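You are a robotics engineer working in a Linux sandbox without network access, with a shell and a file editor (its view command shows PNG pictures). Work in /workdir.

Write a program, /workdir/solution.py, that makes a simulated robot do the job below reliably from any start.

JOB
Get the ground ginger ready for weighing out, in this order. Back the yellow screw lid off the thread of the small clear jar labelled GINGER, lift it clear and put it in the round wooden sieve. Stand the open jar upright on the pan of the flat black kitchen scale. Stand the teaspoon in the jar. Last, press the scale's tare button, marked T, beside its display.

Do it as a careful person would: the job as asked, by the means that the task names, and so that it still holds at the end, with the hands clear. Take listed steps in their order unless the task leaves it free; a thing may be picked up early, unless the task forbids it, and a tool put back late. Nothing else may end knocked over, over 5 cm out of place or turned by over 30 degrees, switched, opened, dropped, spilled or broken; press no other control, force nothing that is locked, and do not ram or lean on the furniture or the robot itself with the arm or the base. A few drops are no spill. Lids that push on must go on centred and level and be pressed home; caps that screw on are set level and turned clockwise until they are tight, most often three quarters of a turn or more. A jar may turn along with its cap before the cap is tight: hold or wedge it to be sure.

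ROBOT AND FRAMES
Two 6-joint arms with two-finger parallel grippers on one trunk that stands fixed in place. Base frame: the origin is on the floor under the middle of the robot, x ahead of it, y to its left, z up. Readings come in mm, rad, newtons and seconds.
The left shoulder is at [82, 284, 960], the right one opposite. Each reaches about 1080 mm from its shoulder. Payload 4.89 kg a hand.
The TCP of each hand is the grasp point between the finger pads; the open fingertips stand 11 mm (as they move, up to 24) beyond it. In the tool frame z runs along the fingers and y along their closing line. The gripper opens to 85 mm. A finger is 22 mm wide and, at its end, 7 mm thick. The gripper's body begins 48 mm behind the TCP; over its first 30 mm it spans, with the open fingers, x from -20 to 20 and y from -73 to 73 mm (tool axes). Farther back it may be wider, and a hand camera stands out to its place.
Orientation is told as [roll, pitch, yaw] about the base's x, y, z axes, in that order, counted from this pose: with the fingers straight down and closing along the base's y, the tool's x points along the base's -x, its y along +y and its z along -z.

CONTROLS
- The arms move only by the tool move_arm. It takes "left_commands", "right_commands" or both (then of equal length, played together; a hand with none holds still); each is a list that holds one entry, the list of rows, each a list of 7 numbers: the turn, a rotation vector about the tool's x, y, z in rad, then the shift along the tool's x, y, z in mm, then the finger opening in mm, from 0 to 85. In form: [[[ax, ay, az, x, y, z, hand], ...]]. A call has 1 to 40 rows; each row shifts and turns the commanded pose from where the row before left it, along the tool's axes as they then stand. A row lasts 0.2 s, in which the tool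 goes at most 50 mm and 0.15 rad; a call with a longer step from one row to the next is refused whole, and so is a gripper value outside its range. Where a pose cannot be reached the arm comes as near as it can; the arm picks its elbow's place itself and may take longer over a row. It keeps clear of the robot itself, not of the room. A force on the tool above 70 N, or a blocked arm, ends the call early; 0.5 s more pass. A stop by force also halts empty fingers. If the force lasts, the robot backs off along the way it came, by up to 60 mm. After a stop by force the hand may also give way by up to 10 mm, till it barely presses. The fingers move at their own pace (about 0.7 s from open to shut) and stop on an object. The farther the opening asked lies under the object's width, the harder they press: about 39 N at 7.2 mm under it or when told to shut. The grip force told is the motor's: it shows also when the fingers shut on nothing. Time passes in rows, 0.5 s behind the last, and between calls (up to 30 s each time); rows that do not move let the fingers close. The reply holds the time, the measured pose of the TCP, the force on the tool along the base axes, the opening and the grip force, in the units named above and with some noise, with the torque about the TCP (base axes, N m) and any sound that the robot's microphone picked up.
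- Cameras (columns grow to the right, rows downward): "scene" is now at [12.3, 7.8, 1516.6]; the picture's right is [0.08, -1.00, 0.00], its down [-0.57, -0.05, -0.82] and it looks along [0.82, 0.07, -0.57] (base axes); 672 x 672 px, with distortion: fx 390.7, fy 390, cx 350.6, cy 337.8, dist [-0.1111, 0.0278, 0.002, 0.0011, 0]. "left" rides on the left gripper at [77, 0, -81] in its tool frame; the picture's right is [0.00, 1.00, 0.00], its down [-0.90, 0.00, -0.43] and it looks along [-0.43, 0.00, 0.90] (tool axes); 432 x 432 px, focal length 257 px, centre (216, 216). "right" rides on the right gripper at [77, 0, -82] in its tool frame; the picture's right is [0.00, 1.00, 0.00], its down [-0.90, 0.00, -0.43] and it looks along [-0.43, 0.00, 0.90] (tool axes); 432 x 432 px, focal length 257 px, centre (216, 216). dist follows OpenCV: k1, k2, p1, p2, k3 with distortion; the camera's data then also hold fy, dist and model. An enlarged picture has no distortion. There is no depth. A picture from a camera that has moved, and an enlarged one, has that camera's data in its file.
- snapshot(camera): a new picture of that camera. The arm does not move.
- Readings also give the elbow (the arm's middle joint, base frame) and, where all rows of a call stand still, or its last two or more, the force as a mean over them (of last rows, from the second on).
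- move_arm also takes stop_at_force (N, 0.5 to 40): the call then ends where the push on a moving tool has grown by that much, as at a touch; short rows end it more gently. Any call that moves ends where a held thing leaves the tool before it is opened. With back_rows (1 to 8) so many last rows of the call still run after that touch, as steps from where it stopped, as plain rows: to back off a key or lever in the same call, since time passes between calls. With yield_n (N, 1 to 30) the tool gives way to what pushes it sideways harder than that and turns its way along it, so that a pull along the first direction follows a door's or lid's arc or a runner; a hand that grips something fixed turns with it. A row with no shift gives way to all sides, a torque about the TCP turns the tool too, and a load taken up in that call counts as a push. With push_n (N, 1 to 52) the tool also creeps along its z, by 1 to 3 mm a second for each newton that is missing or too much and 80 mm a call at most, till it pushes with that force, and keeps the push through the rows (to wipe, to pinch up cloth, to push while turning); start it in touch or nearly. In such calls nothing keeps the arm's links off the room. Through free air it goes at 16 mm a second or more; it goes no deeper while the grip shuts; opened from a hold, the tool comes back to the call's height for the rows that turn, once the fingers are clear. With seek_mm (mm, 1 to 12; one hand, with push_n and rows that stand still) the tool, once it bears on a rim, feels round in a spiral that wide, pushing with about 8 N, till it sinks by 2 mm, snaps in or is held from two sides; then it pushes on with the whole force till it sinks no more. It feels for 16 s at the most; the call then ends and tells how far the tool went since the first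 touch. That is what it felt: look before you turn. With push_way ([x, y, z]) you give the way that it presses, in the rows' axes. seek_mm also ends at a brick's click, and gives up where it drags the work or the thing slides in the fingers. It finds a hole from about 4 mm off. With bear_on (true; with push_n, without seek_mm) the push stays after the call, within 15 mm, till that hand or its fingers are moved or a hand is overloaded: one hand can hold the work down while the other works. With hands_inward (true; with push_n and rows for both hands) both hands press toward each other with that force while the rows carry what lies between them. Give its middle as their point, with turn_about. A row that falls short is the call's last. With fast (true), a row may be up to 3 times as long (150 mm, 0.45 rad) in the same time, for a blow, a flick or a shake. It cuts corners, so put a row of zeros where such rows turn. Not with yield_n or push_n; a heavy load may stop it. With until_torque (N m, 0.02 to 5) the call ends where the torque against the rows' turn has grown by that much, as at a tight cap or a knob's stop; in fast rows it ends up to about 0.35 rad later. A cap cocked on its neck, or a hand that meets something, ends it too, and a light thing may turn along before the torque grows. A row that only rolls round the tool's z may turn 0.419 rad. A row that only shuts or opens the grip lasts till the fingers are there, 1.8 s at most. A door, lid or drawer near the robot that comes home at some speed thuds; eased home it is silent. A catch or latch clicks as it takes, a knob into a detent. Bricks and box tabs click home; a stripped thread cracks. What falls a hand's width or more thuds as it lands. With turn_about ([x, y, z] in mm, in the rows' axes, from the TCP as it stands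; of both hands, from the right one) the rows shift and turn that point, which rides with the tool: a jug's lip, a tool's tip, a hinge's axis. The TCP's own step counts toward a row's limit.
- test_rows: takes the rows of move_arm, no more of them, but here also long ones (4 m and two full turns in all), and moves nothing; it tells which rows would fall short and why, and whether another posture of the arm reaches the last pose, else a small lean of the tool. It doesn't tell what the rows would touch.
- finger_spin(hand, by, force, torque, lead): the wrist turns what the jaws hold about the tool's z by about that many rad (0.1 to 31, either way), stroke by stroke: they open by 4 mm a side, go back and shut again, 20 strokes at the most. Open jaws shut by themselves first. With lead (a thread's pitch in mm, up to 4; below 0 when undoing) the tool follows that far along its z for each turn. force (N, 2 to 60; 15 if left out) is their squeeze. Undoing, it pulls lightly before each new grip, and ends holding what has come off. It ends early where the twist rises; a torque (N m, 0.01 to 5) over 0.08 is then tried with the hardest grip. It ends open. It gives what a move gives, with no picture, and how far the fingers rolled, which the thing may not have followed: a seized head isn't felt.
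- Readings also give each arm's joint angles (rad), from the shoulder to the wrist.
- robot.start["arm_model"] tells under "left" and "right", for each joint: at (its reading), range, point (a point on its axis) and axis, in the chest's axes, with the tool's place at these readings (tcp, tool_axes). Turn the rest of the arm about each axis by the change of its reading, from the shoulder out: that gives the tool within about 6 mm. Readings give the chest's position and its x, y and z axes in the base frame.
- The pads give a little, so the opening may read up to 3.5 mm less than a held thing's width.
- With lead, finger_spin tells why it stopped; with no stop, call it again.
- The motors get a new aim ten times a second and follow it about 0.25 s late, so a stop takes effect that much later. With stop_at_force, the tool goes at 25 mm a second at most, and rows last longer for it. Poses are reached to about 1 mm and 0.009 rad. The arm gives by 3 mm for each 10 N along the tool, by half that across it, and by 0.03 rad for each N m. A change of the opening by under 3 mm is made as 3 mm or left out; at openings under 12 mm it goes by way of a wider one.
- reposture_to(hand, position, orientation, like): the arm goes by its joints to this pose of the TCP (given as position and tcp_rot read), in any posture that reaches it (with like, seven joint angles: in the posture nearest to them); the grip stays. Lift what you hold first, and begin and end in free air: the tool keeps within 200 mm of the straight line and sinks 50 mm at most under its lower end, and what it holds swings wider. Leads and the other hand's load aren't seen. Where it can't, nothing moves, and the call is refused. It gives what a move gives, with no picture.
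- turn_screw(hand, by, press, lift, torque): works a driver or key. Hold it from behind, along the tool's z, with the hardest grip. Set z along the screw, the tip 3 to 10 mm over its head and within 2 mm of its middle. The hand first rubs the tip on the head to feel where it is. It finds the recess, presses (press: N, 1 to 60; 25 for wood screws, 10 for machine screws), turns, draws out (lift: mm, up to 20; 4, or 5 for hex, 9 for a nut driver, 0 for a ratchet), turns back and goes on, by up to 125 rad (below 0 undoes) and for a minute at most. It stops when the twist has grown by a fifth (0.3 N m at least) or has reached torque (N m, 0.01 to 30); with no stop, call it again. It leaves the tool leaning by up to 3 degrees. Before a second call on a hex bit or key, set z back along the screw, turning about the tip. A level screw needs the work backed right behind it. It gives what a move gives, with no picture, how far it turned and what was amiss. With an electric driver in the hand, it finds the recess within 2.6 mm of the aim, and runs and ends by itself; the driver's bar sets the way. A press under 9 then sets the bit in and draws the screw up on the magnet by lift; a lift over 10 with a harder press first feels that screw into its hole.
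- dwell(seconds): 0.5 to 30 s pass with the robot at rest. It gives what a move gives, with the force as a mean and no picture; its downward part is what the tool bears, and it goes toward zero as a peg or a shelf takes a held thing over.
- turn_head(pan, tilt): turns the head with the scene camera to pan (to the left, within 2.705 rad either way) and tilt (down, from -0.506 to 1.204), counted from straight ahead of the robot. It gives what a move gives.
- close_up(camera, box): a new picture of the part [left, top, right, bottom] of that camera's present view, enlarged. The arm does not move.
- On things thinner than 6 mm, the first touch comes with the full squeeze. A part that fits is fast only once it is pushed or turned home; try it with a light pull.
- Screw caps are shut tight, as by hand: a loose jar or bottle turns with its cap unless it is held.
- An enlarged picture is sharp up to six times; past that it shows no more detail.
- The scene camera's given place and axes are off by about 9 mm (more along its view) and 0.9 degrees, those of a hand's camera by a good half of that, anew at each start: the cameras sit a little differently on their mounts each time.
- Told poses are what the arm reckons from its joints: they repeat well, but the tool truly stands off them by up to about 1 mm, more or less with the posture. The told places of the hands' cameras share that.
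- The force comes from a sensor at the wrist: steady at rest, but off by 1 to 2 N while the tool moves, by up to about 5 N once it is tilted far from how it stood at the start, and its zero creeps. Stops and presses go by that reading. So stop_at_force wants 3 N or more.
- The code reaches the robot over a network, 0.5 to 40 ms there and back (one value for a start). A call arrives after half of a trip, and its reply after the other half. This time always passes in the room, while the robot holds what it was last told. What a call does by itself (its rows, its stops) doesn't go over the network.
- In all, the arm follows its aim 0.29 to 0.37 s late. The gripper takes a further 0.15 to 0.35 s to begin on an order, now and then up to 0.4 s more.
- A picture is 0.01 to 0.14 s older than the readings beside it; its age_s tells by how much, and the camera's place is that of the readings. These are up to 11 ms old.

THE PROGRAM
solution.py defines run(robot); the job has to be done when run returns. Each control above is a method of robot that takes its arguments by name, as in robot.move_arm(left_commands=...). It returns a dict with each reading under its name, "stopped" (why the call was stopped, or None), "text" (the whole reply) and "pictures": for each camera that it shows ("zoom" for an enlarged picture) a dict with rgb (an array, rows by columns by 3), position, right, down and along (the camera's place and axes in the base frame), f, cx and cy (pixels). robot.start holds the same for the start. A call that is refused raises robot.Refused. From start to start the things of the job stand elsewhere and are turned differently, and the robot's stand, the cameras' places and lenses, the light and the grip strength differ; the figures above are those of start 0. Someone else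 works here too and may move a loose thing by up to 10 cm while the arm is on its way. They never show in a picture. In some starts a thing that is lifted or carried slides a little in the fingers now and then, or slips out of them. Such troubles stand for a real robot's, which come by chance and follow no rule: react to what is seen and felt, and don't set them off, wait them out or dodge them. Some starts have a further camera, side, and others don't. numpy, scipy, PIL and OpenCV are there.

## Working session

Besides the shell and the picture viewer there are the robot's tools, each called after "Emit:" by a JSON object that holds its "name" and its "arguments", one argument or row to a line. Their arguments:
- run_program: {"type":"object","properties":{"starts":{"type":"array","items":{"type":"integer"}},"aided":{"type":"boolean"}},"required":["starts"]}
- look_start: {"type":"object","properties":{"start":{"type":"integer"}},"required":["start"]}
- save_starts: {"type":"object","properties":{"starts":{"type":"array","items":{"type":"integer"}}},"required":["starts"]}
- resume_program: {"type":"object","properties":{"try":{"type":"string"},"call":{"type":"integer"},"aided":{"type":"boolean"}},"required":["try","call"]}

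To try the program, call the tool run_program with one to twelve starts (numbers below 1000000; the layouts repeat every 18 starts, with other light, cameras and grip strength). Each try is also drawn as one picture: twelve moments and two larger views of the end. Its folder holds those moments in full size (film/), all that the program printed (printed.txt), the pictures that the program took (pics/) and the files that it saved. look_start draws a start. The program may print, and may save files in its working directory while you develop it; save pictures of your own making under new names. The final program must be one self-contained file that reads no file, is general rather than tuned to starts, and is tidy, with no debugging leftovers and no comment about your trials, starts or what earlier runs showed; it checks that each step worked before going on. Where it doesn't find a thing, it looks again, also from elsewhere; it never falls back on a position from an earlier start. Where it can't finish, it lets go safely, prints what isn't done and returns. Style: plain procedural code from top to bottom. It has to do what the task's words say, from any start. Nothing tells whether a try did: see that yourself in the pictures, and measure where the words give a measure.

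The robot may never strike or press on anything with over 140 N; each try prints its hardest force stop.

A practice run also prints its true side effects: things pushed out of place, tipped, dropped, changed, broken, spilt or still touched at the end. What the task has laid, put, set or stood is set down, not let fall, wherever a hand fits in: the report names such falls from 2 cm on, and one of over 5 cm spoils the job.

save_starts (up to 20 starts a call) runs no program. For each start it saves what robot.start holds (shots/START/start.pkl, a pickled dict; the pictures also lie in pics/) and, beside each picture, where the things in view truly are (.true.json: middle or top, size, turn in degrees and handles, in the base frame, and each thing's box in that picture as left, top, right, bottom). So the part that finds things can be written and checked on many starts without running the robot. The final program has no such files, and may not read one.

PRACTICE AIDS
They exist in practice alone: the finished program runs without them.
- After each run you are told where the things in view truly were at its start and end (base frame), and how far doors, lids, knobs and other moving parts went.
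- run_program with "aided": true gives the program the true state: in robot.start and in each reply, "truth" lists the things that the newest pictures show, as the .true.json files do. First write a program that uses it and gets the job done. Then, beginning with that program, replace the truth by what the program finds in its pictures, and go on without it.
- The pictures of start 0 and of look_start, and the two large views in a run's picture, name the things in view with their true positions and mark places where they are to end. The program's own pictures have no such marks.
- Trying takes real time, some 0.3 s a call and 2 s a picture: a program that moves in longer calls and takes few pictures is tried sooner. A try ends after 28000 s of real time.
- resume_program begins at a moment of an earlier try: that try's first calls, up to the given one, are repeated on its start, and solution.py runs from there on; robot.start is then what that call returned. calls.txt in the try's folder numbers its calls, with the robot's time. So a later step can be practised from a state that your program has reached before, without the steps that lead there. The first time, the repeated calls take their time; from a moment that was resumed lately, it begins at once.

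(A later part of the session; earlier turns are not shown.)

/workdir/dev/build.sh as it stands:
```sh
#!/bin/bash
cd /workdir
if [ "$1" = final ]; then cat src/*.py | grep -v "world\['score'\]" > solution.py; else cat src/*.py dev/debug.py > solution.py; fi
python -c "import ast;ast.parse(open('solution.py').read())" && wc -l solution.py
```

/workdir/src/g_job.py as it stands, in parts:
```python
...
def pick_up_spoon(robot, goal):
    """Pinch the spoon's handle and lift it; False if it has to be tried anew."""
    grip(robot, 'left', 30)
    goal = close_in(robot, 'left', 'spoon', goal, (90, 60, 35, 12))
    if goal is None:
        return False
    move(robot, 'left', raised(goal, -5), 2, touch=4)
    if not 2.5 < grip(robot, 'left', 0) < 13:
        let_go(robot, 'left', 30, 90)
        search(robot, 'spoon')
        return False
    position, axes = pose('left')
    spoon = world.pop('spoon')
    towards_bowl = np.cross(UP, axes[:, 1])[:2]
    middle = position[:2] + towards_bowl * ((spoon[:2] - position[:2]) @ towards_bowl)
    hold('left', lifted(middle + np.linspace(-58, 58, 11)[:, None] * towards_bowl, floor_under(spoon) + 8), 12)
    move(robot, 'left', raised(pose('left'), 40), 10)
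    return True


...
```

View /workdir/dev/t.png

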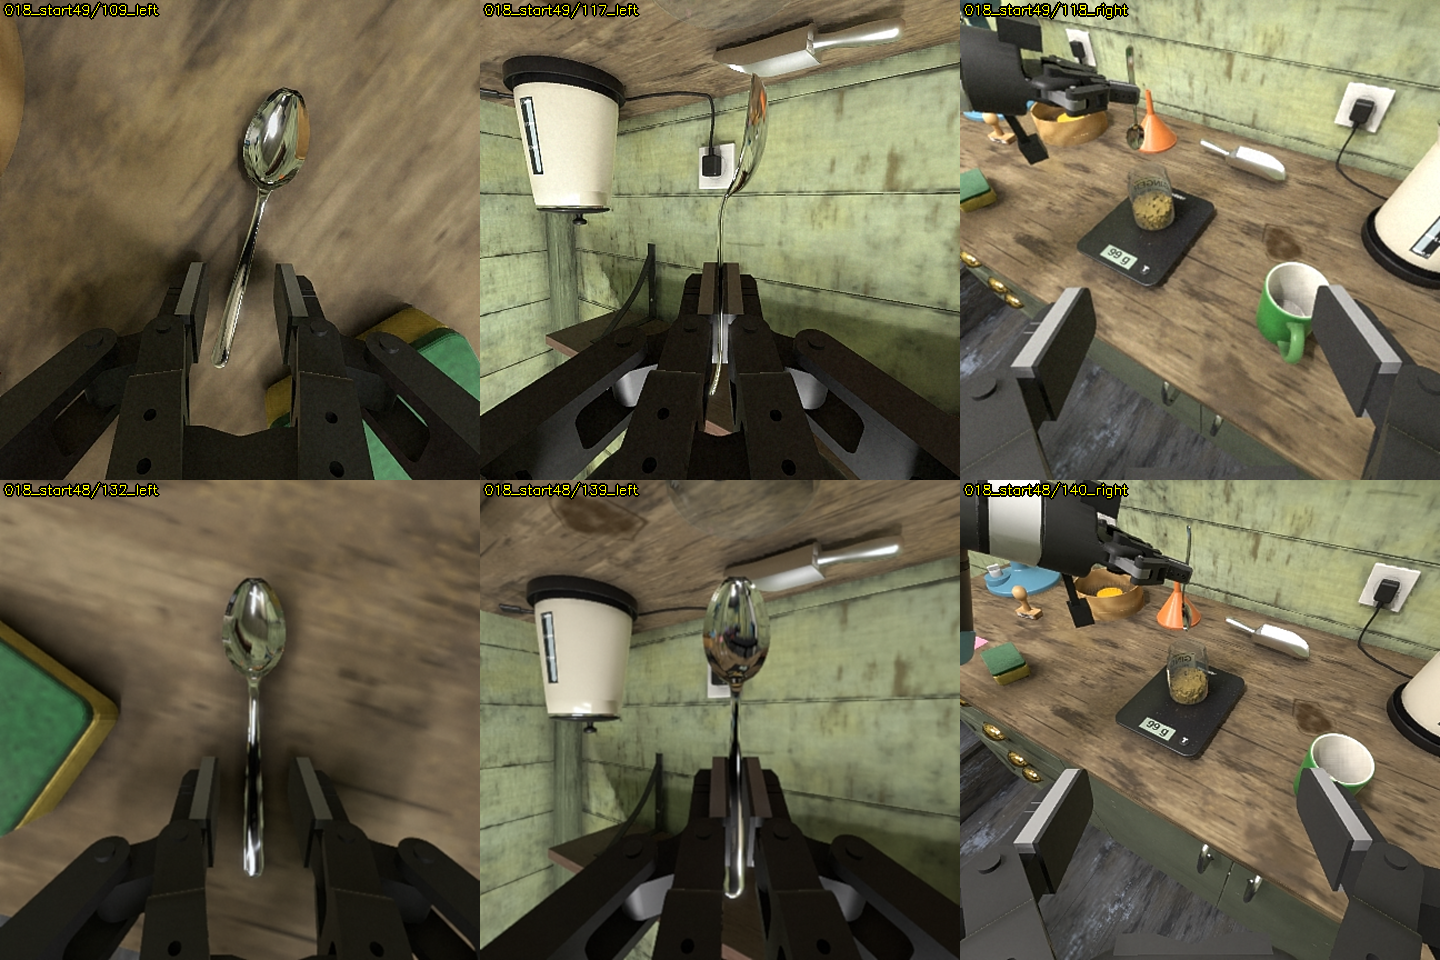

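```bash
cd /workdir && sed -i "s/if not 2.5 < grip(robot, 'left', 0) < 13:/if not 1.5 < grip(robot, 'left', 0) < 13:/" src/g_job.py && dev/build.sh
```

```text
1418 solution.py
```

Emit:
{"name": "run_program", "arguments": {
  "starts": [56,57,58,59,60,61,62,63,64,65,66,67],
  "aided": true
}}

```text
start 56: the program ran to its end; ended at 197 s after 110 calls; force stops 0; side effects: none; picture: runs/019_start56/film.png
truly, at the start (base frame, mm): ginger jar middle [821.0, 183.0, 950.0], turned 77.0 degrees; screw lid of the ginger jar middle [821.0, 183.0, 996.0], turned 77.0 degrees; drum sieve middle [997.0, 291.0, 931.0], turned 169.0 degrees; kitchen scale pan top [768.0, -100.0, 918.0], turned -90.0 degrees; teaspoon middle [683.0, 131.0, 907.0], turned 119.0 degrees; phone stand middle [-1426.0, 1536.0, 895.0], turned 2.0 degrees; kitchen scale tare button middle [664.0, -155.0, 919.0], slid to -0.0 (shut 0.0, open 2.0); kitchen scale middle [750.0, -100.0, 909.0], turned -90.0 degrees; sponge middle [650.0, 280.0, 916.0]; mug middle [680.0, -380.0, 947.0], turned -160.0 degrees
truly, at the end (base frame, mm): ginger jar middle [767.0, -102.0, 968.0], turned 61.0 degrees; screw lid of the ginger jar middle [999.0, 290.0, 923.0], turned -31.0 degrees; drum sieve middle [997.0, 291.0, 931.0], turned 169.0 degrees; kitchen scale pan top [768.0, -100.0, 918.0], turned -90.0 degrees; teaspoon middle [773.0, -114.0, 992.0], turned 131.0 degrees; phone stand middle [-1426.0, 1536.0, 895.0], turned 2.0 degrees; kitchen scale tare button middle [664.0, -155.0, 919.0], slid to -0.0 (shut 0.0, open 2.0); sponge middle [650.0, 280.0, 916.0]; mug middle [680.0, -380.0, 947.0], turned -160.0 degrees; batch card middle [650.0, 470.0, 901.0],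 turned -88.0 degrees; rubber stamp middle [820.0, 420.0, 939.0], turned -80.0 degrees; ink pad middle [634.0, 660.0, 906.0], turned 0.0 degrees; kitchen scale middle [750.0, -100.0, 909.0], turned -90.0 degrees; desk fan vanes middle [915.0, 613.0, 1165.0], turned to 0.0 degrees (shut 0.0, open 180.0); lid of the ink pad middle [706.0, 660.0, 905.0], turned to 180.0 degrees (shut 0.0, open 180.0)
truly, parts that move: kitchen scale tare button slides from 0 (shut) to 2 (open) mm: -0 at the start, -0 to 1.6 on the way, -0 at the end; desk fan vanes turns from 0 (shut) to 180 (open) degrees: 0 at the start, 0 to 0 on the way, 0 at the end; lid of the ink pad turns from 0 (shut) to 180 (open) degrees: 180 at the start, 180 to 180 on the way, 180 at the end; desk fan speed dial turns from 0 (shut) to 120 (open) degrees: 0 at the start, 0 to 0 on the way, 0 at the end
Done: find the things.
Done: unscrew the lid.
Done: put the lid in the sieve.
Done: stand the jar on the scale.
Done: stand the spoon in the jar.
Done: press the tare button.

start 57: the program ran to its end; ended at 190 s after 106 calls; force stops 0; side effects: green mug was pushed out of place; scale was pushed out of place; picture: runs/019_start57/film.png
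truly, at the start (base frame, mm): ginger jar middle [765.0, 198.0, 950.0], turned -93.0 degrees; screw lid of the ginger jar middle [765.0, 198.0, 996.0], turned -93.0 degrees; drum sieve middle [988.0, 250.0, 931.0], turned -6.0 degrees; kitchen scale pan top [768.0, -150.0, 918.0], turned -90.0 degrees; teaspoon middle [740.0, 1.0, 907.0], turned 36.0 degrees; kitchen scale tare button middle [664.0, -205.0, 919.0], slid to -0.0 (shut 0.0, open 2.0)
truly, at the end (base frame, mm): ginger jar middle [765.0, -269.0, 950.0], turned -123.0 degrees; screw lid of the ginger jar middle [986.0, 251.0, 923.0], turned 148.0 degrees; drum sieve middle [988.0, 250.0, 931.0], turned -6.0 degrees; kitchen scale pan top [706.0, -381.0, 921.0], turned -121.0 degrees; teaspoon middle [711.0, -283.0, 909.0], turned -40.0 degrees; kitchen scale tare button middle [588.0, -375.0, 919.0], slid to -0.0 (shut 0.0, open 2.0); batch card middle [650.0, 420.0, 901.0], turned -88.0 degrees; sponge middle [650.0, 230.0, 916.0]; kitchen scale middle [691.0, -371.0, 912.0], turned -121.0 degrees; mug middle [640.0, -500.0, 947.0], turned -159.0 degrees; rubber stamp middle [820.0, 370.0, 939.0], turned -80.0 degrees; ink pad middle [634.0, 610.0, 906.0], turned 0.0 degrees; desk fan vanes middle [915.0, 563.0, 1165.0], turned to 0.0 degrees (shut 0.0, open 180.0); lid of the ink pad middle [706.0, 610.0, 905.0], turned to 180.0 degrees (shut 0.0, open 180.0)
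truly, parts that move: kitchen scale tare button slides from 0 (shut) to 2 (open) mm: -0 at the start, -0 to -0 on the way, -0 at the end; desk fan vanes turns from 0 (shut) to 180 (open) degrees: 0 at the start, 0 to 0 on the way, 0 at the end; lid of the ink pad turns from 0 (shut) to 180 (open) degrees: 180 at the start, 180 to 180 on the way, 180 at the end; desk fan speed dial turns from 0 (shut) to 120 (open) degrees: 0 at the start, 0 to 0 on the way, 0 at the end; top drawer slides from 0 (shut) to 455 (open) mm: 0 at the start, 0 to 0 on the way, 0 at the end; second drawer slides from 0 (shut) to 455 (open) mm: 0 at the start, 0 to 0 on the way, 0 at the end; kettle switch turns from 0 (shut) to 14 (open) degrees: 0 at the start, 0 to 0 on the way, 0 at the end; kettle lid turns from 0 (shut) to 82 (open) degrees: -0 at the start, -0 to -0 on the way, -0 at the end
Done: find the things.
Done: unscrew the lid.
Done: put the lid in the sieve.
Not done: stand the jar on the scale, stand the spoon in the jar, press the tare button (the scale is not to be seen).

start 58: the program ran to its end; ended at 180 s after 109 calls; force stops 0; side effects: none; picture: runs/019_start58/film.png
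truly, at the start (base frame, mm): ginger jar middle [843.0, 136.0, 950.0], turned 70.0 degrees; screw lid of the ginger jar middle [843.0, 136.0, 996.0], turned 70.0 degrees; drum sieve middle [930.0, 330.0, 931.0], turned 0.0 degrees; kitchen scale pan top [768.0, -50.0, 918.0], turned -90.0 degrees; teaspoon middle [615.0, 138.0, 907.0], turned 74.0 degrees; phone stand middle [-1489.0, 1615.0, 895.0], turned 8.0 degrees; kitchen scale tare button middle [664.0, -105.0, 919.0], slid to -0.0 (shut 0.0, open 2.0); sponge middle [650.0, 330.0, 916.0]; batch card middle [650.0, 520.0, 901.0], turned -88.0 degrees
truly, at the end (base frame, mm): ginger jar middle [764.0, -52.0, 968.0], turned 63.0 degrees; screw lid of the ginger jar middle [929.0, 329.0, 923.0], turned -23.0 degrees; drum sieve middle [930.0, 330.0, 931.0], turned 0.0 degrees; kitchen scale pan top [768.0, -50.0, 918.0], turned -90.0 degrees; teaspoon middle [771.0, -63.0, 994.0], turned 129.0 degrees; phone stand middle [-1489.0, 1615.0, 895.0], turned 8.0 degrees; kitchen scale tare button middle [664.0, -105.0, 919.0], slid to -0.0 (shut 0.0, open 2.0); sponge middle [650.0, 330.0, 916.0]; mug middle [680.0, -330.0, 947.0], turned -160.0 degrees; batch card middle [650.0, 520.0, 901.0], turned -88.0 degrees; rubber stamp middle [820.0, 470.0, 939.0], turned -80.0 degrees; kitchen scale middle [750.0, -50.0, 909.0], turned -90.0 degrees; ink pad middle [634.0, 710.0, 906.0], turned 0.0 degrees
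truly, parts that move: kitchen scale tare button slides from 0 (shut) to 2 (open) mm: -0 at the start, -0 to 1.7 on the way, -0 at the end; kettle lid turns from 0 (shut) to 82 (open) degrees: -0 at the start, -0 to -0 on the way, -0 at the end; desk fan vanes turns from 0 (shut) to 180 (open) degrees: 0 at the start, 0 to 0 on the way, 0 at the end; left cupboard door turns from 0 (shut) to 108 (open) degrees: 0 at the start, 0 to 0 on the way, 0 at the end
Done: find the things.
Done: unscrew the lid.
Done: put the lid in the sieve.
Done: stand the jar on the scale.
Done: stand the spoon in the jar.
Done: press the tare button.

start 59: the program ran to its end; ended at 219 s after 127 calls; force stops 0; side effects: none; picture: runs/019_start59/film.png
truly, at the start (base frame, mm): ginger jar middle [832.0, 81.0, 950.0], turned -123.0 degrees; screw lid of the ginger jar middle [832.0, 81.0, 996.0], turned -123.0 degrees; drum sieve middle [930.0, 230.0, 931.0], turned 0.0 degrees; kitchen scale pan top [768.0, -150.0, 918.0], turned -90.0 degrees; teaspoon middle [617.0, 27.0, 907.0], turned 121.0 degrees; phone stand middle [-1518.0, 1534.0, 895.0], turned -173.0 degrees; kitchen scale tare button middle [664.0, -205.0, 919.0], slid to -0.0 (shut 0.0, open 2.0)
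truly, at the end (base frame, mm): ginger jar middle [767.0, -151.0, 968.0], turned -138.0 degrees; screw lid of the ginger jar middle [929.0, 231.0, 923.0], turned 118.0 degrees; drum sieve middle [930.0, 230.0, 931.0], turned 0.0 degrees; kitchen scale pan top [768.0, -150.0, 918.0], turned -90.0 degrees; teaspoon middle [775.0, -161.0, 992.0], turned 125.0 degrees; phone stand middle [-1518.0, 1534.0, 895.0], turned -173.0 degrees; kitchen scale tare button middle [664.0, -205.0, 919.0], slid to -0.0 (shut 0.0, open 2.0); batch card middle [650.0, 420.0, 901.0], turned -88.0 degrees; sponge middle [650.0, 230.0, 916.0]; mug middle [680.0, -430.0, 947.0], turned -160.0 degrees; rubber stamp middle [820.0, 370.0, 939.0], turned -80.0 degrees; ink pad middle [634.0, 610.0, 906.0], turned 0.0 degrees; kitchen scale middle [750.0, -150.0, 909.0], turned -90.0 degrees; desk fan vanes middle [915.0, 563.0, 1165.0], turned to 0.0 degrees (shut 0.0, open 180.0); lid of the ink pad middle [706.0, 610.0, 905.0], turned to 180.0 degrees (shut 0.0, open 180.0)
truly, parts that move: kitchen scale tare button slides from 0 (shut) to 2 (open) mm: -0 at the start, -0 to 1.6 on the way, -0 at the end; desk fan vanes turns from 0 (shut) to 180 (open) degrees: 0 at the start, 0 to 0 on the way, 0 at the end; lid of the ink pad turns from 0 (shut) to 180 (open) degrees: 180 at the start, 180 to 180 on the way, 180 at the end; desk fan speed dial turns from 0 (shut) to 120 (open) degrees: 0 at the start, 0 to 0 on the way, 0 at the end; top drawer slides from 0 (shut) to 455 (open) mm: 0 at the start, 0 to 0 on the way, 0 at the end; second drawer slides from 0 (shut) to 455 (open) mm: 0 at the start, 0 to 0 on the way, 0 at the end; left cupboard door turns from 0 (shut) to 108 (open)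 degrees: 0 at the start, 0 to 0 on the way, 0 at the end
Done: find the things.
Done: unscrew the lid.
Done: put the lid in the sieve.
Done: stand the jar on the scale.
Done: stand the spoon in the jar.
Done: press the tare button.

start 60: the program ran to its end; ended at 194 s after 111 calls; force stops 0; side effects: none; picture: runs/019_start60/film.png
truly, at the start (base frame, mm): ginger jar middle [659.0, 49.0, 950.0], turned 14.0 degrees; screw lid of the ginger jar middle [659.0, 49.0, 996.0], turned 14.0 degrees; drum sieve middle [873.0, 268.0, 931.0], turned -96.0 degrees; kitchen scale pan top [768.0, -100.0, 918.0], turned -90.0 degrees; teaspoon middle [640.0, 120.0, 907.0], turned 0.0 degrees; kitchen scale tare button middle [664.0, -155.0, 919.0], slid to -0.0 (shut 0.0, open 2.0); mug middle [680.0, -380.0, 947.0], turned -160.0 degrees
truly, at the end (base frame, mm): ginger jar middle [769.0, -101.0, 968.0], turned 0.0 degrees; screw lid of the ginger jar middle [875.0, 268.0, 923.0], turned -97.0 degrees; drum sieve middle [873.0, 268.0, 931.0], turned -96.0 degrees; teaspoon middle [778.0, -109.0, 990.0], turned 144.0 degrees; phone stand middle [-1337.0, 1820.0, 895.0], turned 155.0 degrees; kitchen scale tare button middle [664.0, -155.0, 919.0], slid to -0.0 (shut 0.0, open 2.0); sponge middle [650.0, 280.0, 916.0]; mug middle [680.0, -380.0, 947.0], turned -160.0 degrees; batch card middle [650.0, 470.0, 901.0], turned -88.0 degrees; rubber stamp middle [820.0, 420.0, 939.0], turned -80.0 degrees; ink pad middle [634.0, 660.0, 906.0], turned 0.0 degrees; kitchen scale middle [750.0, -100.0, 909.0], turned -90.0 degrees; desk fan vanes middle [915.0, 613.0, 1165.0], turned to 0.0 degrees (shut 0.0, open 180.0); lid of the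 ink pad middle [706.0, 660.0, 905.0], turned to 180.0 degrees (shut 0.0, open 180.0)
truly, parts that move: kitchen scale tare button slides from 0 (shut) to 2 (open) mm: -0 at the start, -0 to 1.6 on the way, -0 at the end; desk fan vanes turns from 0 (shut) to 180 (open) degrees: 0 at the start, 0 to 0 on the way, 0 at the end; desk fan speed dial turns from 0 (shut) to 120 (open) degrees: 0 at the start, 0 to 0 on the way, 0 at the end; lid of the ink pad turns from 0 (shut) to 180 (open) degrees: 180 at the start, 180 to 180 on the way, 180 at the end
Done: find the things.
Done: unscrew the lid.
Done: put the lid in the sieve.
Done: stand the jar on the scale.
Done: stand the spoon in the jar.
Done: press the tare button.

start 61: the program ran to its end; ended at 280 s after 161 calls; force stops 0; side effects: none; picture: runs/019_start61/film.png
truly, at the start (base frame, mm): ginger jar middle [819.0, 314.0, 950.0], turned 15.0 degrees; screw lid of the ginger jar middle [819.0, 314.0, 996.0], turned 15.0 degrees; drum sieve middle [980.0, 330.0, 931.0], turned 0.0 degrees; kitchen scale pan top [818.0, -50.0, 918.0], turned -90.0 degrees; teaspoon middle [858.0, 101.0, 907.0], turned 175.0 degrees; kitchen scale tare button middle [714.0, -105.0, 919.0], slid to -0.0 (shut 0.0, open 2.0)
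truly, at the end (base frame, mm): ginger jar middle [820.0, -50.0, 968.0], turned -1.0 degrees; screw lid of the ginger jar middle [979.0, 331.0, 923.0], turned -149.0 degrees; drum sieve middle [980.0, 330.0, 931.0], turned 0.0 degrees; kitchen scale pan top [818.0, -50.0, 918.0], turned -90.0 degrees; teaspoon middle [829.0, -57.0, 990.0], turned 145.0 degrees; kitchen scale tare button middle [714.0, -105.0, 919.0], slid to -0.0 (shut 0.0, open 2.0); sponge middle [700.0, 330.0, 916.0]; mug middle [730.0, -330.0, 947.0], turned -160.0 degrees; batch card middle [700.0, 520.0, 901.0], turned -88.0 degrees; rubber stamp middle [870.0, 470.0, 939.0], turned -80.0 degrees
truly, parts that move: kitchen scale tare button slides from 0 (shut) to 2 (open) mm: -0 at the start, -0 to 1.7 on the way, -0 at the end; desk fan vanes turns from 0 (shut) to 180 (open) degrees: 0 at the start, 0 to 0 on the way, 0 at the end; top drawer slides from 0 (shut) to 455 (open) mm: 0 at the start, 0 to 0 on the way, 0 at the end; desk fan speed dial turns from 0 (shut) to 120 (open) degrees: 0 at the start, 0 to 0 on the way, 0 at the end; second drawer slides from 0 (shut) to 455 (open) mm: 0 at the start, 0 to 0 on the way, 0 at the end; left cupboard door turns from 0 (shut) to 108 (open) degrees: 0 at the start, 0 to 0 on the way, 0 at the end
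Done: find the things.
Done: unscrew the lid.
Done: put the lid in the sieve.
Done: stand the jar on the scale.
Done: stand the spoon in the jar.
Done: press the tare button.

start 62: the program ran to its end; ended at 231 s after 136 calls; force stops 0; side effects: none; picture: runs/019_start62/film.png
truly, at the start (base frame, mm): ginger jar middle [850.0, 324.0, 950.0], turned 172.0 degrees; screw lid of the ginger jar middle [850.0, 324.0, 996.0], turned 172.0 degrees; drum sieve middle [1026.0, 302.0, 931.0], turned 5.0 degrees; kitchen scale pan top [768.0, -100.0, 918.0], turned -90.0 degrees; teaspoon middle [768.0, 91.0, 907.0], turned -86.0 degrees; phone stand middle [-1529.0, 1533.0, 895.0], turned -88.0 degrees; kitchen scale tare button middle [664.0, -155.0, 919.0], slid to -0.0 (shut 0.0, open 2.0); kitchen scale middle [750.0, -100.0, 909.0], turned -90.0 degrees
truly, at the end (base frame, mm): ginger jar middle [768.0, -100.0, 968.0], turned 133.0 degrees; screw lid of the ginger jar middle [1030.0, 303.0, 923.0], turned 42.0 degrees; drum sieve middle [1026.0, 302.0, 931.0], turned 5.0 degrees; kitchen scale pan top [768.0, -100.0, 918.0], turned -90.0 degrees; teaspoon middle [780.0, -106.0, 991.0], turned 159.0 degrees; phone stand middle [-1529.0, 1533.0, 895.0], turned -88.0 degrees; kitchen scale tare button middle [664.0, -155.0, 919.0], slid to -0.0 (shut 0.0, open 2.0); sponge middle [650.0, 280.0, 916.0]; mug middle [680.0, -380.0, 947.0], turned -160.0 degrees; batch card middle [650.0, 470.0, 901.0], turned -88.0 degrees; rubber stamp middle [820.0, 420.0, 939.0], turned -80.0 degrees; ink pad middle [634.0, 660.0, 906.0], turned 0.0 degrees; kitchen scale middle [750.0, -100.0, 909.0], turned -90.0 degrees; desk fan vanes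 middle [915.0, 613.0, 1165.0], turned to 0.0 degrees (shut 0.0, open 180.0); lid of the ink pad middle [706.0, 660.0, 905.0], turned to 180.0 degrees (shut 0.0, open 180.0)
truly, parts that move: kitchen scale tare button slides from 0 (shut) to 2 (open) mm: -0 at the start, -0 to 1.6 on the way, -0 at the end; desk fan vanes turns from 0 (shut) to 180 (open) degrees: 0 at the start, 0 to 0 on the way, 0 at the end; desk fan speed dial turns from 0 (shut) to 120 (open) degrees: 0 at the start, 0 to 0 on the way, 0 at the end; lid of the ink pad turns from 0 (shut) to 180 (open) degrees: 180 at the start, 180 to 180 on the way, 180 at the end
Done: find the things.
Done: unscrew the lid.
Done: put the lid in the sieve.
Done: stand the jar on the scale.
Done: stand the spoon in the jar.
Done: press the tare button.

start 63: the program ran to its end; ended at 199 s after 112 calls; force stops 0; side effects: none; picture: runs/019_start63/film.png
truly, at the start (base frame, mm): ginger jar middle [823.0, 118.0, 950.0], turned -132.0 degrees; screw lid of the ginger jar middle [823.0, 118.0, 996.0], turned -132.0 degrees; drum sieve middle [930.0, 280.0, 931.0], turned 0.0 degrees; kitchen scale pan top [768.0, -100.0, 918.0], turned -90.0 degrees; teaspoon middle [648.0, 85.0, 907.0], turned 4.0 degrees; phone stand middle [-1379.0, 1818.0, 895.0], turned 100.0 degrees; kitchen scale tare button middle [664.0, -155.0, 919.0], slid to -0.0 (shut 0.0, open 2.0); sponge middle [650.0, 280.0, 916.0]; batch card middle [650.0, 470.0, 901.0], turned -88.0 degrees; rubber stamp middle [820.0, 420.0, 939.0], turned -80.0 degrees
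truly, at the end (base frame, mm): ginger jar middle [769.0, -100.0, 968.0], turned -143.0 degrees; screw lid of the ginger jar middle [932.0, 280.0, 923.0], turned 123.0 degrees; drum sieve middle [930.0, 280.0, 931.0], turned 0.0 degrees; kitchen scale pan top [768.0, -100.0, 918.0], turned -90.0 degrees; teaspoon middle [779.0, -107.0, 990.0], turned 141.0 degrees; phone stand middle [-1379.0, 1818.0, 895.0], turned 100.0 degrees; kitchen scale tare button middle [664.0, -155.0, 919.0], slid to -0.0 (shut 0.0, open 2.0); sponge middle [650.0, 280.0, 916.0]; mug middle [680.0, -380.0, 947.0], turned -160.0 degrees; batch card middle [650.0, 470.0, 901.0], turned -88.0 degrees; rubber stamp middle [820.0, 420.0, 939.0], turned -80.0 degrees; ink pad middle [634.0, 660.0, 906.0], turned 0.0 degrees; kitchen scale middle [750.0, -100.0, 909.0], turned -90.0 degrees; desk fan vanes middle [915.0, 613.0, 1165.0], turned to 0.0 degrees (shut 0.0, open 180.0); lid of the ink pad middle [706.0, 660.0, 905.0], turned to 180.0 degrees (shut 0.0, open 180.0)
truly, parts that move: kitchen scale tare button slides from 0 (shut) to 2 (open) mm: -0 at the start, -0 to 1.6 on the way, -0 at the end; desk fan vanes turns from 0 (shut) to 180 (open) degrees: 0 at the start, 0 to 0 on the way, 0 at the end; lid of the ink pad turns from 0 (shut) to 180 (open) degrees: 180 at the start, 180 to 180 on the way, 180 at the end; left cupboard door turns from 0 (shut) to 108 (open) degrees: 0 at the start, 0 to 0 on the way, 0 at the end
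Done: find the things.
Done: unscrew the lid.
Done: put the lid in the sieve.
Done: stand the jar on the scale.
Done: stand the spoon in the jar.
Done: press the tare button.

start 64: the program ran to its end; ended at 224 s after 128 calls; force stops 0; side effects: none; picture: runs/019_start64/film.png
truly, at the start (base frame, mm): ginger jar middle [838.0, 72.0, 950.0], turned -69.0 degrees; screw lid of the ginger jar middle [838.0, 72.0, 996.0], turned -69.0 degrees; drum sieve middle [930.0, 230.0, 931.0], turned 0.0 degrees; kitchen scale pan top [768.0, -150.0, 918.0], turned -90.0 degrees; teaspoon middle [672.0, 78.0, 907.0], turned 139.0 degrees; kitchen scale tare button middle [664.0, -205.0, 919.0], slid to -0.0 (shut 0.0, open 2.0)
truly, at the end (base frame, mm): ginger jar middle [768.0, -152.0, 968.0], turned -86.0 degrees; screw lid of the ginger jar middle [929.0, 228.0, 923.0], turned -179.0 degrees; drum sieve middle [930.0, 230.0, 931.0], turned 0.0 degrees; kitchen scale pan top [768.0, -150.0, 918.0], turned -90.0 degrees; teaspoon middle [781.0, -159.0, 994.0], turned 150.0 degrees; kitchen scale tare button middle [664.0, -205.0, 919.0], slid to -0.0 (shut 0.0, open 2.0); batch card middle [650.0, 420.0, 901.0], turned -88.0 degrees; sponge middle [650.0, 230.0, 916.0]; mug middle [680.0, -430.0, 947.0], turned -160.0 degrees; rubber stamp middle [820.0, 370.0, 939.0], turned -80.0 degrees; ink pad middle [634.0, 610.0, 906.0], turned 0.0 degrees; kitchen scale middle [750.0, -150.0, 909.0], turned -90.0 degrees; desk fan vanes middle [915.0, 563.0, 1165.0], turned to 0.0 degrees (shut 0.0, open 180.0); lid of the ink pad middle [706.0, 610.0, 905.0], turned to 180.0 degrees (shut 0.0, open 180.0)
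truly, parts that move: kitchen scale tare button slides from 0 (shut) to 2 (open) mm: -0 at the start, -0 to 1.6 on the way, -0 at the end; desk fan vanes turns from 0 (shut) to 180 (open) degrees: 0 at the start, 0 to 0 on the way, 0 at the end; lid of the ink pad turns from 0 (shut) to 180 (open) degrees: 180 at the start, 180 to 180 on the way, 180 at the end; desk fan speed dial turns from 0 (shut) to 120 (open) degrees: 0 at the start, 0 to 0 on the way, 0 at the end; top drawer slides from 0 (shut) to 455 (open) mm: 0 at the start, 0 to 0 on the way, 0 at the end; second drawer slides from 0 (shut) to 455 (open) mm: 0 at the start, 0 to 0 on the way, 0 at the end; left cupboard door turns from 0 (shut) to 108 (open) degrees: 0 at the start, 0 to 0 on the way, 0 at the end
Done: find the things.
Done: unscrew the lid.
Done: put the lid in the sieve.
Done: stand the jar on the scale.
Done: stand the spoon in the jar.
Done: press the tare button.

start 65: the program ran to its end; ended at 201 s after 111 calls; force stops 0; side effects: none; picture: runs/019_start65/film.png
truly, at the start (base frame, mm): ginger jar middle [681.0, 94.0, 950.0], turned -156.0 degrees; screw lid of the ginger jar middle [681.0, 94.0, 996.0], turned -156.0 degrees; drum sieve middle [980.0, 230.0, 931.0], turned 0.0 degrees; kitchen scale pan top [818.0, -150.0, 918.0], turned -90.0 degrees; teaspoon middle [803.0, -2.0, 907.0], turned -2.0 degrees; phone stand middle [-1371.0, 1587.0, 895.0], turned -106.0 degrees; kitchen scale tare button middle [714.0, -205.0, 919.0], slid to -0.0 (shut 0.0, open 2.0)
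truly, at the end (base frame, mm): ginger jar middle [818.0, -153.0, 968.0], turned -172.0 degrees; screw lid of the ginger jar middle [981.0, 231.0, 923.0], turned 93.0 degrees; drum sieve middle [980.0, 230.0, 931.0], turned 0.0 degrees; kitchen scale pan top [818.0, -150.0, 918.0], turned -90.0 degrees; teaspoon middle [830.0, -161.0, 994.0], turned 138.0 degrees; phone stand middle [-1371.0, 1587.0, 895.0], turned -106.0 degrees; kitchen scale tare button middle [714.0, -205.0, 919.0], slid to -0.0 (shut 0.0, open 2.0); batch card middle [700.0, 420.0, 901.0], turned -88.0 degrees; sponge middle [700.0, 230.0, 916.0]; mug middle [730.0, -430.0, 947.0], turned -160.0 degrees; ink pad middle [684.0, 610.0, 906.0], turned 0.0 degrees; rubber stamp middle [870.0, 370.0, 939.0], turned -80.0 degrees; lid of the ink pad middle [756.0, 610.0, 905.0], turned to 180.0 degrees (shut 0.0, open 180.0); kitchen scale middle [800.0, -150.0, 909.0], turned -90.0 degrees; desk fan vanes middle [965.0, 563.0, 1165.0], turned to 0.0 degrees (shut 0.0, open 180.0)
truly, parts that move: kitchen scale tare button slides from 0 (shut) to 2 (open) mm: -0 at the start, -0 to 1.7 on the way, -0 at the end; desk fan vanes turns from 0 (shut) to 180 (open) degrees: 0 at the start, 0 to 0 on the way, 0 at the end; desk fan speed dial turns from 0 (shut) to 120 (open) degrees: 0 at the start, 0 to 0 on the way, 0 at the end; lid of the ink pad turns from 0 (shut) to 180 (open) degrees: 180 at the start, 180 to 180 on the way, 180 at the end; top drawer slides from 0 (shut) to 455 (open) mm: 0 at the start, 0 to 0 on the way, 0 at the end
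Done: find the things.
Done: unscrew the lid.
Done: put the lid in the sieve.
Done: stand the jar on the scale.
Done: stand the spoon in the jar.
Done: press the tare button.

start 66: the program ran to its end; ended at 236 s after 128 calls; force stops 0; side effects: none; picture: runs/019_start66/film.png
truly, at the start (base frame, mm): ginger jar middle [870.0, 86.0, 950.0], turned 180.0 degrees; screw lid of the ginger jar middle [870.0, 86.0, 996.0], turned 180.0 degrees; drum sieve middle [1030.0, 278.0, 931.0], turned 169.0 degrees; kitchen scale pan top [818.0, -100.0, 918.0], turned -90.0 degrees; teaspoon middle [721.0, 163.0, 907.0], turned 16.0 degrees; phone stand middle [-1441.0, 1659.0, 895.0], turned 108.0 degrees; kitchen scale tare button middle [714.0, -155.0, 919.0], slid to -0.0 (shut 0.0, open 2.0)
truly, at the end (base frame, mm): ginger jar middle [820.0, -100.0, 968.0], turned 167.0 degrees; screw lid of the ginger jar middle [1033.0, 277.0, 923.0], turned 30.0 degrees; drum sieve middle [1030.0, 278.0, 931.0], turned 169.0 degrees; kitchen scale pan top [818.0, -100.0, 918.0], turned -90.0 degrees; teaspoon middle [831.0, -106.0, 990.0], turned 141.0 degrees; phone stand middle [-1441.0, 1659.0, 895.0], turned 108.0 degrees; kitchen scale tare button middle [714.0, -155.0, 919.0], slid to -0.0 (shut 0.0, open 2.0); sponge middle [700.0, 280.0, 916.0]; batch card middle [700.0, 470.0, 901.0], turned -88.0 degrees; mug middle [730.0, -380.0, 947.0], turned -160.0 degrees; rubber stamp middle [870.0, 420.0, 939.0], turned -80.0 degrees; ink pad middle [684.0, 660.0, 906.0], turned 0.0 degrees; kitchen scale middle [800.0, -100.0, 909.0], turned -90.0 degrees
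truly, parts that move: kitchen scale tare button slides from 0 (shut) to 2 (open) mm: -0 at the start, -0 to 1.7 on the way, -0 at the end; desk fan vanes turns from 0 (shut) to 180 (open) degrees: 0 at the start, 0 to 0 on the way, 0 at the end; desk fan speed dial turns from 0 (shut) to 120 (open) degrees: 0 at the start, 0 to 0 on the way, 0 at the end; lid of the ink pad turns from 0 (shut) to 180 (open) degrees: 180 at the start, 180 to 180 on the way, 180 at the end; top drawer slides from 0 (shut) to 455 (open) mm: 0 at the start, 0 to 0 on the way, 0 at the end; second drawer slides from 0 (shut) to 455 (open) mm: 0 at the start, 0 to 0 on the way, 0 at the end
Done: find the things.
Done: unscrew the lid.
Done: put the lid in the sieve.
Done: stand the jar on the scale.
Done: stand the spoon in the jar.
Done: press the tare button.

start 67: the program ran to its end; ended at 199 s after 112 calls; force stops 0; side effects: none; picture: runs/019_start67/film.png
truly, at the start (base frame, mm): ginger jar middle [780.0, 99.0, 950.0], turned 134.0 degrees; screw lid of the ginger jar middle [780.0, 99.0, 996.0], turned 134.0 degrees; drum sieve middle [956.0, 356.0, 931.0], turned 1.0 degrees; kitchen scale pan top [768.0, -50.0, 918.0], turned -90.0 degrees; teaspoon middle [751.0, 301.0, 907.0], turned -67.0 degrees; kitchen scale tare button middle [664.0, -105.0, 919.0], slid to -0.0 (shut 0.0, open 2.0); sponge middle [650.0, 330.0, 916.0]; batch card middle [650.0, 520.0, 901.0], turned -88.0 degrees
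truly, at the end (base frame, mm): ginger jar middle [769.0, -49.0, 968.0], turned 127.0 degrees; screw lid of the ginger jar middle [959.0, 356.0, 923.0], turned 28.0 degrees; drum sieve middle [956.0, 356.0, 931.0], turned 1.0 degrees; kitchen scale pan top [768.0, -50.0, 918.0], turned -90.0 degrees; teaspoon middle [767.0, -63.0, 989.0], turned 91.0 degrees; kitchen scale tare button middle [664.0, -105.0, 919.0], slid to -0.0 (shut 0.0, open 2.0); sponge middle [650.0, 330.0, 916.0]; mug middle [680.0, -330.0, 947.0], turned -160.0 degrees; batch card middle [650.0, 520.0, 901.0], turned -88.0 degrees; rubber stamp middle [820.0, 470.0, 939.0], turned -80.0 degrees; kitchen scale middle [750.0, -50.0, 909.0], turned -90.0 degrees; ink pad middle [634.0, 710.0, 906.0], turned 0.0 degrees
truly, parts that move: kitchen scale tare button slides from 0 (shut) to 2 (open) mm: -0 at the start, -0 to 1.6 on the way, -0 at the end; kettle lid turns from 0 (shut) to 82 (open) degrees: -0 at the start, -0 to -0 on the way, -0 at the end; desk fan vanes turns from 0 (shut) to 180 (open) degrees: 0 at the start, 0 to 0 on the way, 0 at the end; top drawer slides from 0 (shut) to 455 (open) mm: 0 at the start, 0 to 0 on the way, 0 at the end; desk fan speed dial turns from 0 (shut) to 120 (open) degrees: 0 at the start, 0 to 0 on the way, 0 at the end; lid of the ink pad turns from 0 (shut) to 180 (open) degrees: 180 at the start, 180 to 180 on the way, 180 at the end; second drawer slides from 0 (shut) to 455 (open) mm: 0 at the start, 0 to 0 on the way, 0 at the end; left cupboard door turns from 0 (shut) to 108 (open) degrees: 0 at the start, 0 to 0 on the way, 0 at the end
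Done: find the things.
Done: unscrew the lid.
Done: put the lid in the sieve.
Done: stand the jar on the scale.
Done: stand the spoon in the jar.
Done: press the tare button.
```

```bash
cd /workdir && python dev/brief.py 019; grep -n "" runs/019_start57/debug.txt | sed -n '/lay_lid_in_sieve/,$p' | tail -75 | cut -c1-210
```

```text
019_start56 0 L0.97 L0.60 L0.99 H0.91 L0.20 W28.5 | lid 0.68 sieve 0.69 scale 0.56 spoon 0.78 jar 0.92
019_start57 0 L0.64 L0.63 72:no-scale[0.33, 1.91] 74:no-scale[0.22, 1.9] 76:no-scale[0.22, 1.88] 78:no-scale[0.11, 0.02] 80:moved-scale L0.62 85:no-scale[0.35, 1.95] 87:no-scale[0.16, 1.93] 89:no-scale[0.15, 1.98] 91:no-scale[0.08, 0.79] 93:no-scale[-0.52, 0.63] 95:no-scale[0.39, 0.53] 97:no-scale[0.15, 0.62] 99:no-scale[0.08, 0.58] 101:no-scale[0.23, 2.0] | lid 0.71 sieve 0.66 scale 0.61 spoon 0.74
019_start58 0 L0.96 L0.99 L0.99 H0.83 L0.32 W28.5 | lid 0.66 sieve 0.64 scale 0.53 spoon 0.87 jar 0.96
019_start59 0 L0.99 L0.98 L0.99 H0.91 L0.31 W28.5 | lid 0.66 sieve 0.62 scale 0.71 spoon 0.84 jar 0.96
019_start60 0 L0.99 L0.98 L0.98 H0.86 L0.35 W29.0 | lid 0.47 sieve 0.64 scale 0.6 spoon 0.7 jar 0.92
019_start61 0 L0.99 L0.99 100:tight-choose_spoon_grip-inf 118:moved-spoon H0.31 L0.98 H0.92 L0.28 W28.5 | lid 0.66 sieve 0.57 scale 0.59 spoon 0.74 jar 0.89
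019_start62 0 L0.98 L0.92 106:moved-spoon 108:moved-spoon L0.99 H0.56 L0.29 W28.5 | lid 0.71 sieve 0.73 scale 0.6 spoon 0.75 jar 0.94
019_start63 0 L0.96 L0.94 L0.99 H0.82 L0.26 W28.0 | lid 0.63 sieve 0.65 scale 0.63 spoon 0.74 jar 0.95
019_start64 0 L0.99 L0.99 L0.99 H0.91 L0.18 W28.0 | lid 0.58 sieve 0.62 scale 0.59 spoon 0.75 jar 0.98
019_start65 0 L0.96 L0.95 L0.99 H1.00 L0.12 W28.5 | lid 0.81 sieve 0.61 scale 0.67 spoon 0.79 jar 0.53
019_start66 0 L0.99 L0.98 L0.99 H0.68 L0.20 W28.0 | lid 0.53 sieve 0.67 scale 0.71 spoon 0.74 jar 0.93
019_start67 0 L0.98 L0.97 L0.99 H0.95 L0.30 W28.5 | lid 0.69 sieve 0.63 scale 0.56 spoon 0.84 jar 0.94
52: 52   96.0 L send<move<lay_lid_in_sieve [ 766.3  199.2 1043.5] F [ 0.   0.3 -0.7] w 68.8 
53: 52   97.1    choose lower_lid_into_sieve<lay_lid_in_sieve  n 17 last 17 max 17
54: 53   97.1 L send<move<travel [ 937.7  234.3 1063.5] F [-0.9  0.6  0.4] w 68.8 
55: 54   99.6    find sieve left [988.7 251.6] 0.94 true [988.0, 250.0, 931.0] tilt 0 err 1.7
56: 55   99.6 L send<move<close_in [ 951.4  238.4 1032.1] F [-0.7  0.8  0.6] w 68.8 
57: 56  101.8    find sieve left [988.4 251.4] 0.92 true [988.0, 250.0, 931.0] tilt 0 err 1.4
58: 57  101.8 L send<move<close_in [ 961.7  241.5 1004.4] F [-1.   0.4  0.6] w 68.8 
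59: 58  103.8    find sieve left [988.3 251.4] 0.98 true [988.0, 250.0, 931.0] tilt 0 err 1.4
60: 59  103.8 L send<move<set_down [984.4 249.9 944.3] F [-0.7  0.4  0.5] w 68.8 
61: 60  108.0 L send<move<set_down [984.5 249.9 936.9] F [-0.3  0.6  1.4] w 67.6 stopped in row 6 (left hand): the force on the tool changed by as much as was asked; the commanded pose now li
62: 61  109.7 L send<grip<let_go [984.5 249.9 936.9] F [-0.8  0.6  0.4] w 80.0 
63: 62  111.0 L send<move<let_go [ 938.4  233.4 1057.4] F [-0.4  0.3  0. ] w 80.0 
64: 63  113.1    find lid left [986.4 252.2  30. ] 0.95 1.00 true [986.0, 251.0, 923.0] tilt 0 err 1.2
65: 63  113.1    find sieve left [988.7 251.5] 0.97 true [988.0, 250.0, 931.0] tilt 0 err 1.6
66: 63  113.1    choose free_route<travel<rest  n 11 last 13 max 13
67: 64  113.1 L send<move<travel [ 559.6  378.4 1202.5] F [-0.8  0.8  0.3] w 80.0 
68: 66  116.8 R send<move<carry_jar_to_pan [767.2 198.8 992.6] F [-1.8  5.9  0.7] w 68.4 
69: 67  118.2    likeness 0.64
70: 68  118.2 R send<move<carry_jar_to_pan [767.5 -15.5 992.7] F [-0.9  5.7  0.4] w 68.4 
71: 69  121.9    likeness 0.63
72: 70  121.9 R send<move<carry_jar_to_pan [ 768.4 -150.3  993.2] F [0.  7.6 0.9] w 68.4 
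73: 70  124.5    choose free_route<look_down_at<carry_jar_to_pan  n 11 last 13 max 15
74: 70  124.5    choose free_route<travel<look_down_at  n 11 last 13 max 15
75: 71  124.5 L send<move<travel [ 720.4  -54.7 1173.1] F [-0.1  1.7 -1.3] w 80.0 
76: 72  133.1    find scale left None 0.33 1.91 true [732.0, -264.0, 910.0] tilt 1
77: 73  133.1 L send<move<travel [ 711.3  -66.9 1117.6] F [-0.3  1.4 -0.9] w 80.0 
78: 74  134.9    find scale left None 0.22 1.90 true [732.0, -264.0, 910.0] tilt 1
79: 75  134.9 L send<move<travel [ 618.5  174.  1135.1] F [-0.6  0.7 -1.1] w 80.0 
80: 76  137.5    find scale left None 0.22 1.88 true [732.0, -264.0, 910.0] tilt 1
81: 77  137.5 L send<move<travel [ 823.   319.5 1133.5] F [-0.9  1.1 -0.7] w 80.0 
82: 78  140.5    find scale left None 0.11 0.02 true [732.0, -265.0, 910.0] tilt 1
83: 79  140.5 L send<move<travel [ 783.2  -23.7 1133.8] F [-0.2  1.3 -0.6] w 80.0 
84: 80  143.6    find scale left [ 732.2 -268.5  342.4] 0.61 1.91 true [732.0, -265.0, 910.0] tilt 1 err 3.5
85: 80  143.6    choose carry_jar_to_pan<stand_jar_on_scale  n 3 last 32 max 32
86: 81  143.6 R send<move<carry_jar_to_pan [ 768.7 -150.1  992.8] F [-0.4  5.8  0.2] w 68.4 
87: 82  145.1    likeness 0.62
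88: 83  145.1 R send<move<carry_jar_to_pan [ 749.6 -273.8  993.6] F [ 2.3  6.4 -1.1] w 68.4 
89: 84  147.8 L send<move<travel [ 712.2 -173.4 1175.4] F [-0.5  1.5 -1.4] w 80.0 
90: 85  149.5    find scale left None 0.35 1.95 true [691.0, -370.0, 913.0] tilt 4
91: 86  149.5 L send<move<travel [ 702.1 -182.5 1117.3] F [-0.1  1.3 -1. ] w 80.0 
92: 87  151.4    find scale left None 0.16 1.93 true [691.0, -370.0, 913.0] tilt 3
93: 88  151.4 L send<move<travel [ 620.2  175.6 1133.5] F [-0.3  0.9 -0.4] w 80.0 
94: 89  155.0    find scale left None 0.15 1.98 true [691.0, -370.0, 913.0] tilt 3
95: 90  155.0 L send<move<travel [ 822.9  318.1 1134.4] F [-0.6  0.6 -0.8] w 80.0 
96: 91  157.7    find scale left None 0.08 0.79 true [691.0, -371.0, 913.0] tilt 3
97: 92  157.7 L send<move<travel [ 784.6  -23.1 1133.3] F [-0.5  1.1 -0.8] w 80.0 
98: 93  160.9    find scale left None -0.52 0.63 true [691.0, -371.0, 912.0] tilt 3
99: 94  160.9 L send<move<travel [ 591.8  395.7 1133. ] F [-0.2  0.9 -0.5] w 80.0 
100: 95  164.7    find scale left None 0.39 0.53 true [691.0, -371.0, 912.0] tilt 3
101: 96  164.7 L send<move<travel [ 885.   164.8 1115.9] F [-0.7  1.1 -1. ] w 80.0 
102: 97  168.0    find scale left None 0.15 0.62 true [691.0, -371.0, 912.0] tilt 3
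103: 98  168.0 L send<move<travel [ 588.   -69.3 1133.6] F [ 0.1  1.4 -0.9] w 80.0 
104: 99  171.4    find scale left None 0.08 0.58 true [691.0, -371.0, 912.0] tilt 3
105:100  171.4 L send<move<travel [ 521.3  175.7 1134.2] F [-0.3  0.6 -0.8] w 80.0 
106:101  174.1    find scale left None 0.23 2.00 true [691.0, -371.0, 912.0] tilt 3
107:101  174.1    choose free_route<travel<rest  n 11 last 13 max 13
108:102  174.1 L send<move<travel [ 561.3  380.2 1200.6] F [-0.8  0.5  0.2] w 80.0 
109:103  183.2 R send<move<withdraw [ 749.9 -273.5  991.2] F [0.8 4.3 1.7] w 68.4 stopped in row 1 (right hand): the force on the tool changed by as much as was asked; the commanded pose now l
110:104  184.3 R send<grip<let_go [ 749.  -274.6  991.1] F [0.3 3.8 0.3] w 85.2 
111:105  185.9 R send<move<let_go [ 691.6 -276.2 1009.5] F [0.6 3.6 0.4] w 85.2 
112:106  187.4 R send<move<travel [ 521.  -290.8 1201.2] F [-0.6  5.2  0.7] w 85.2 
```

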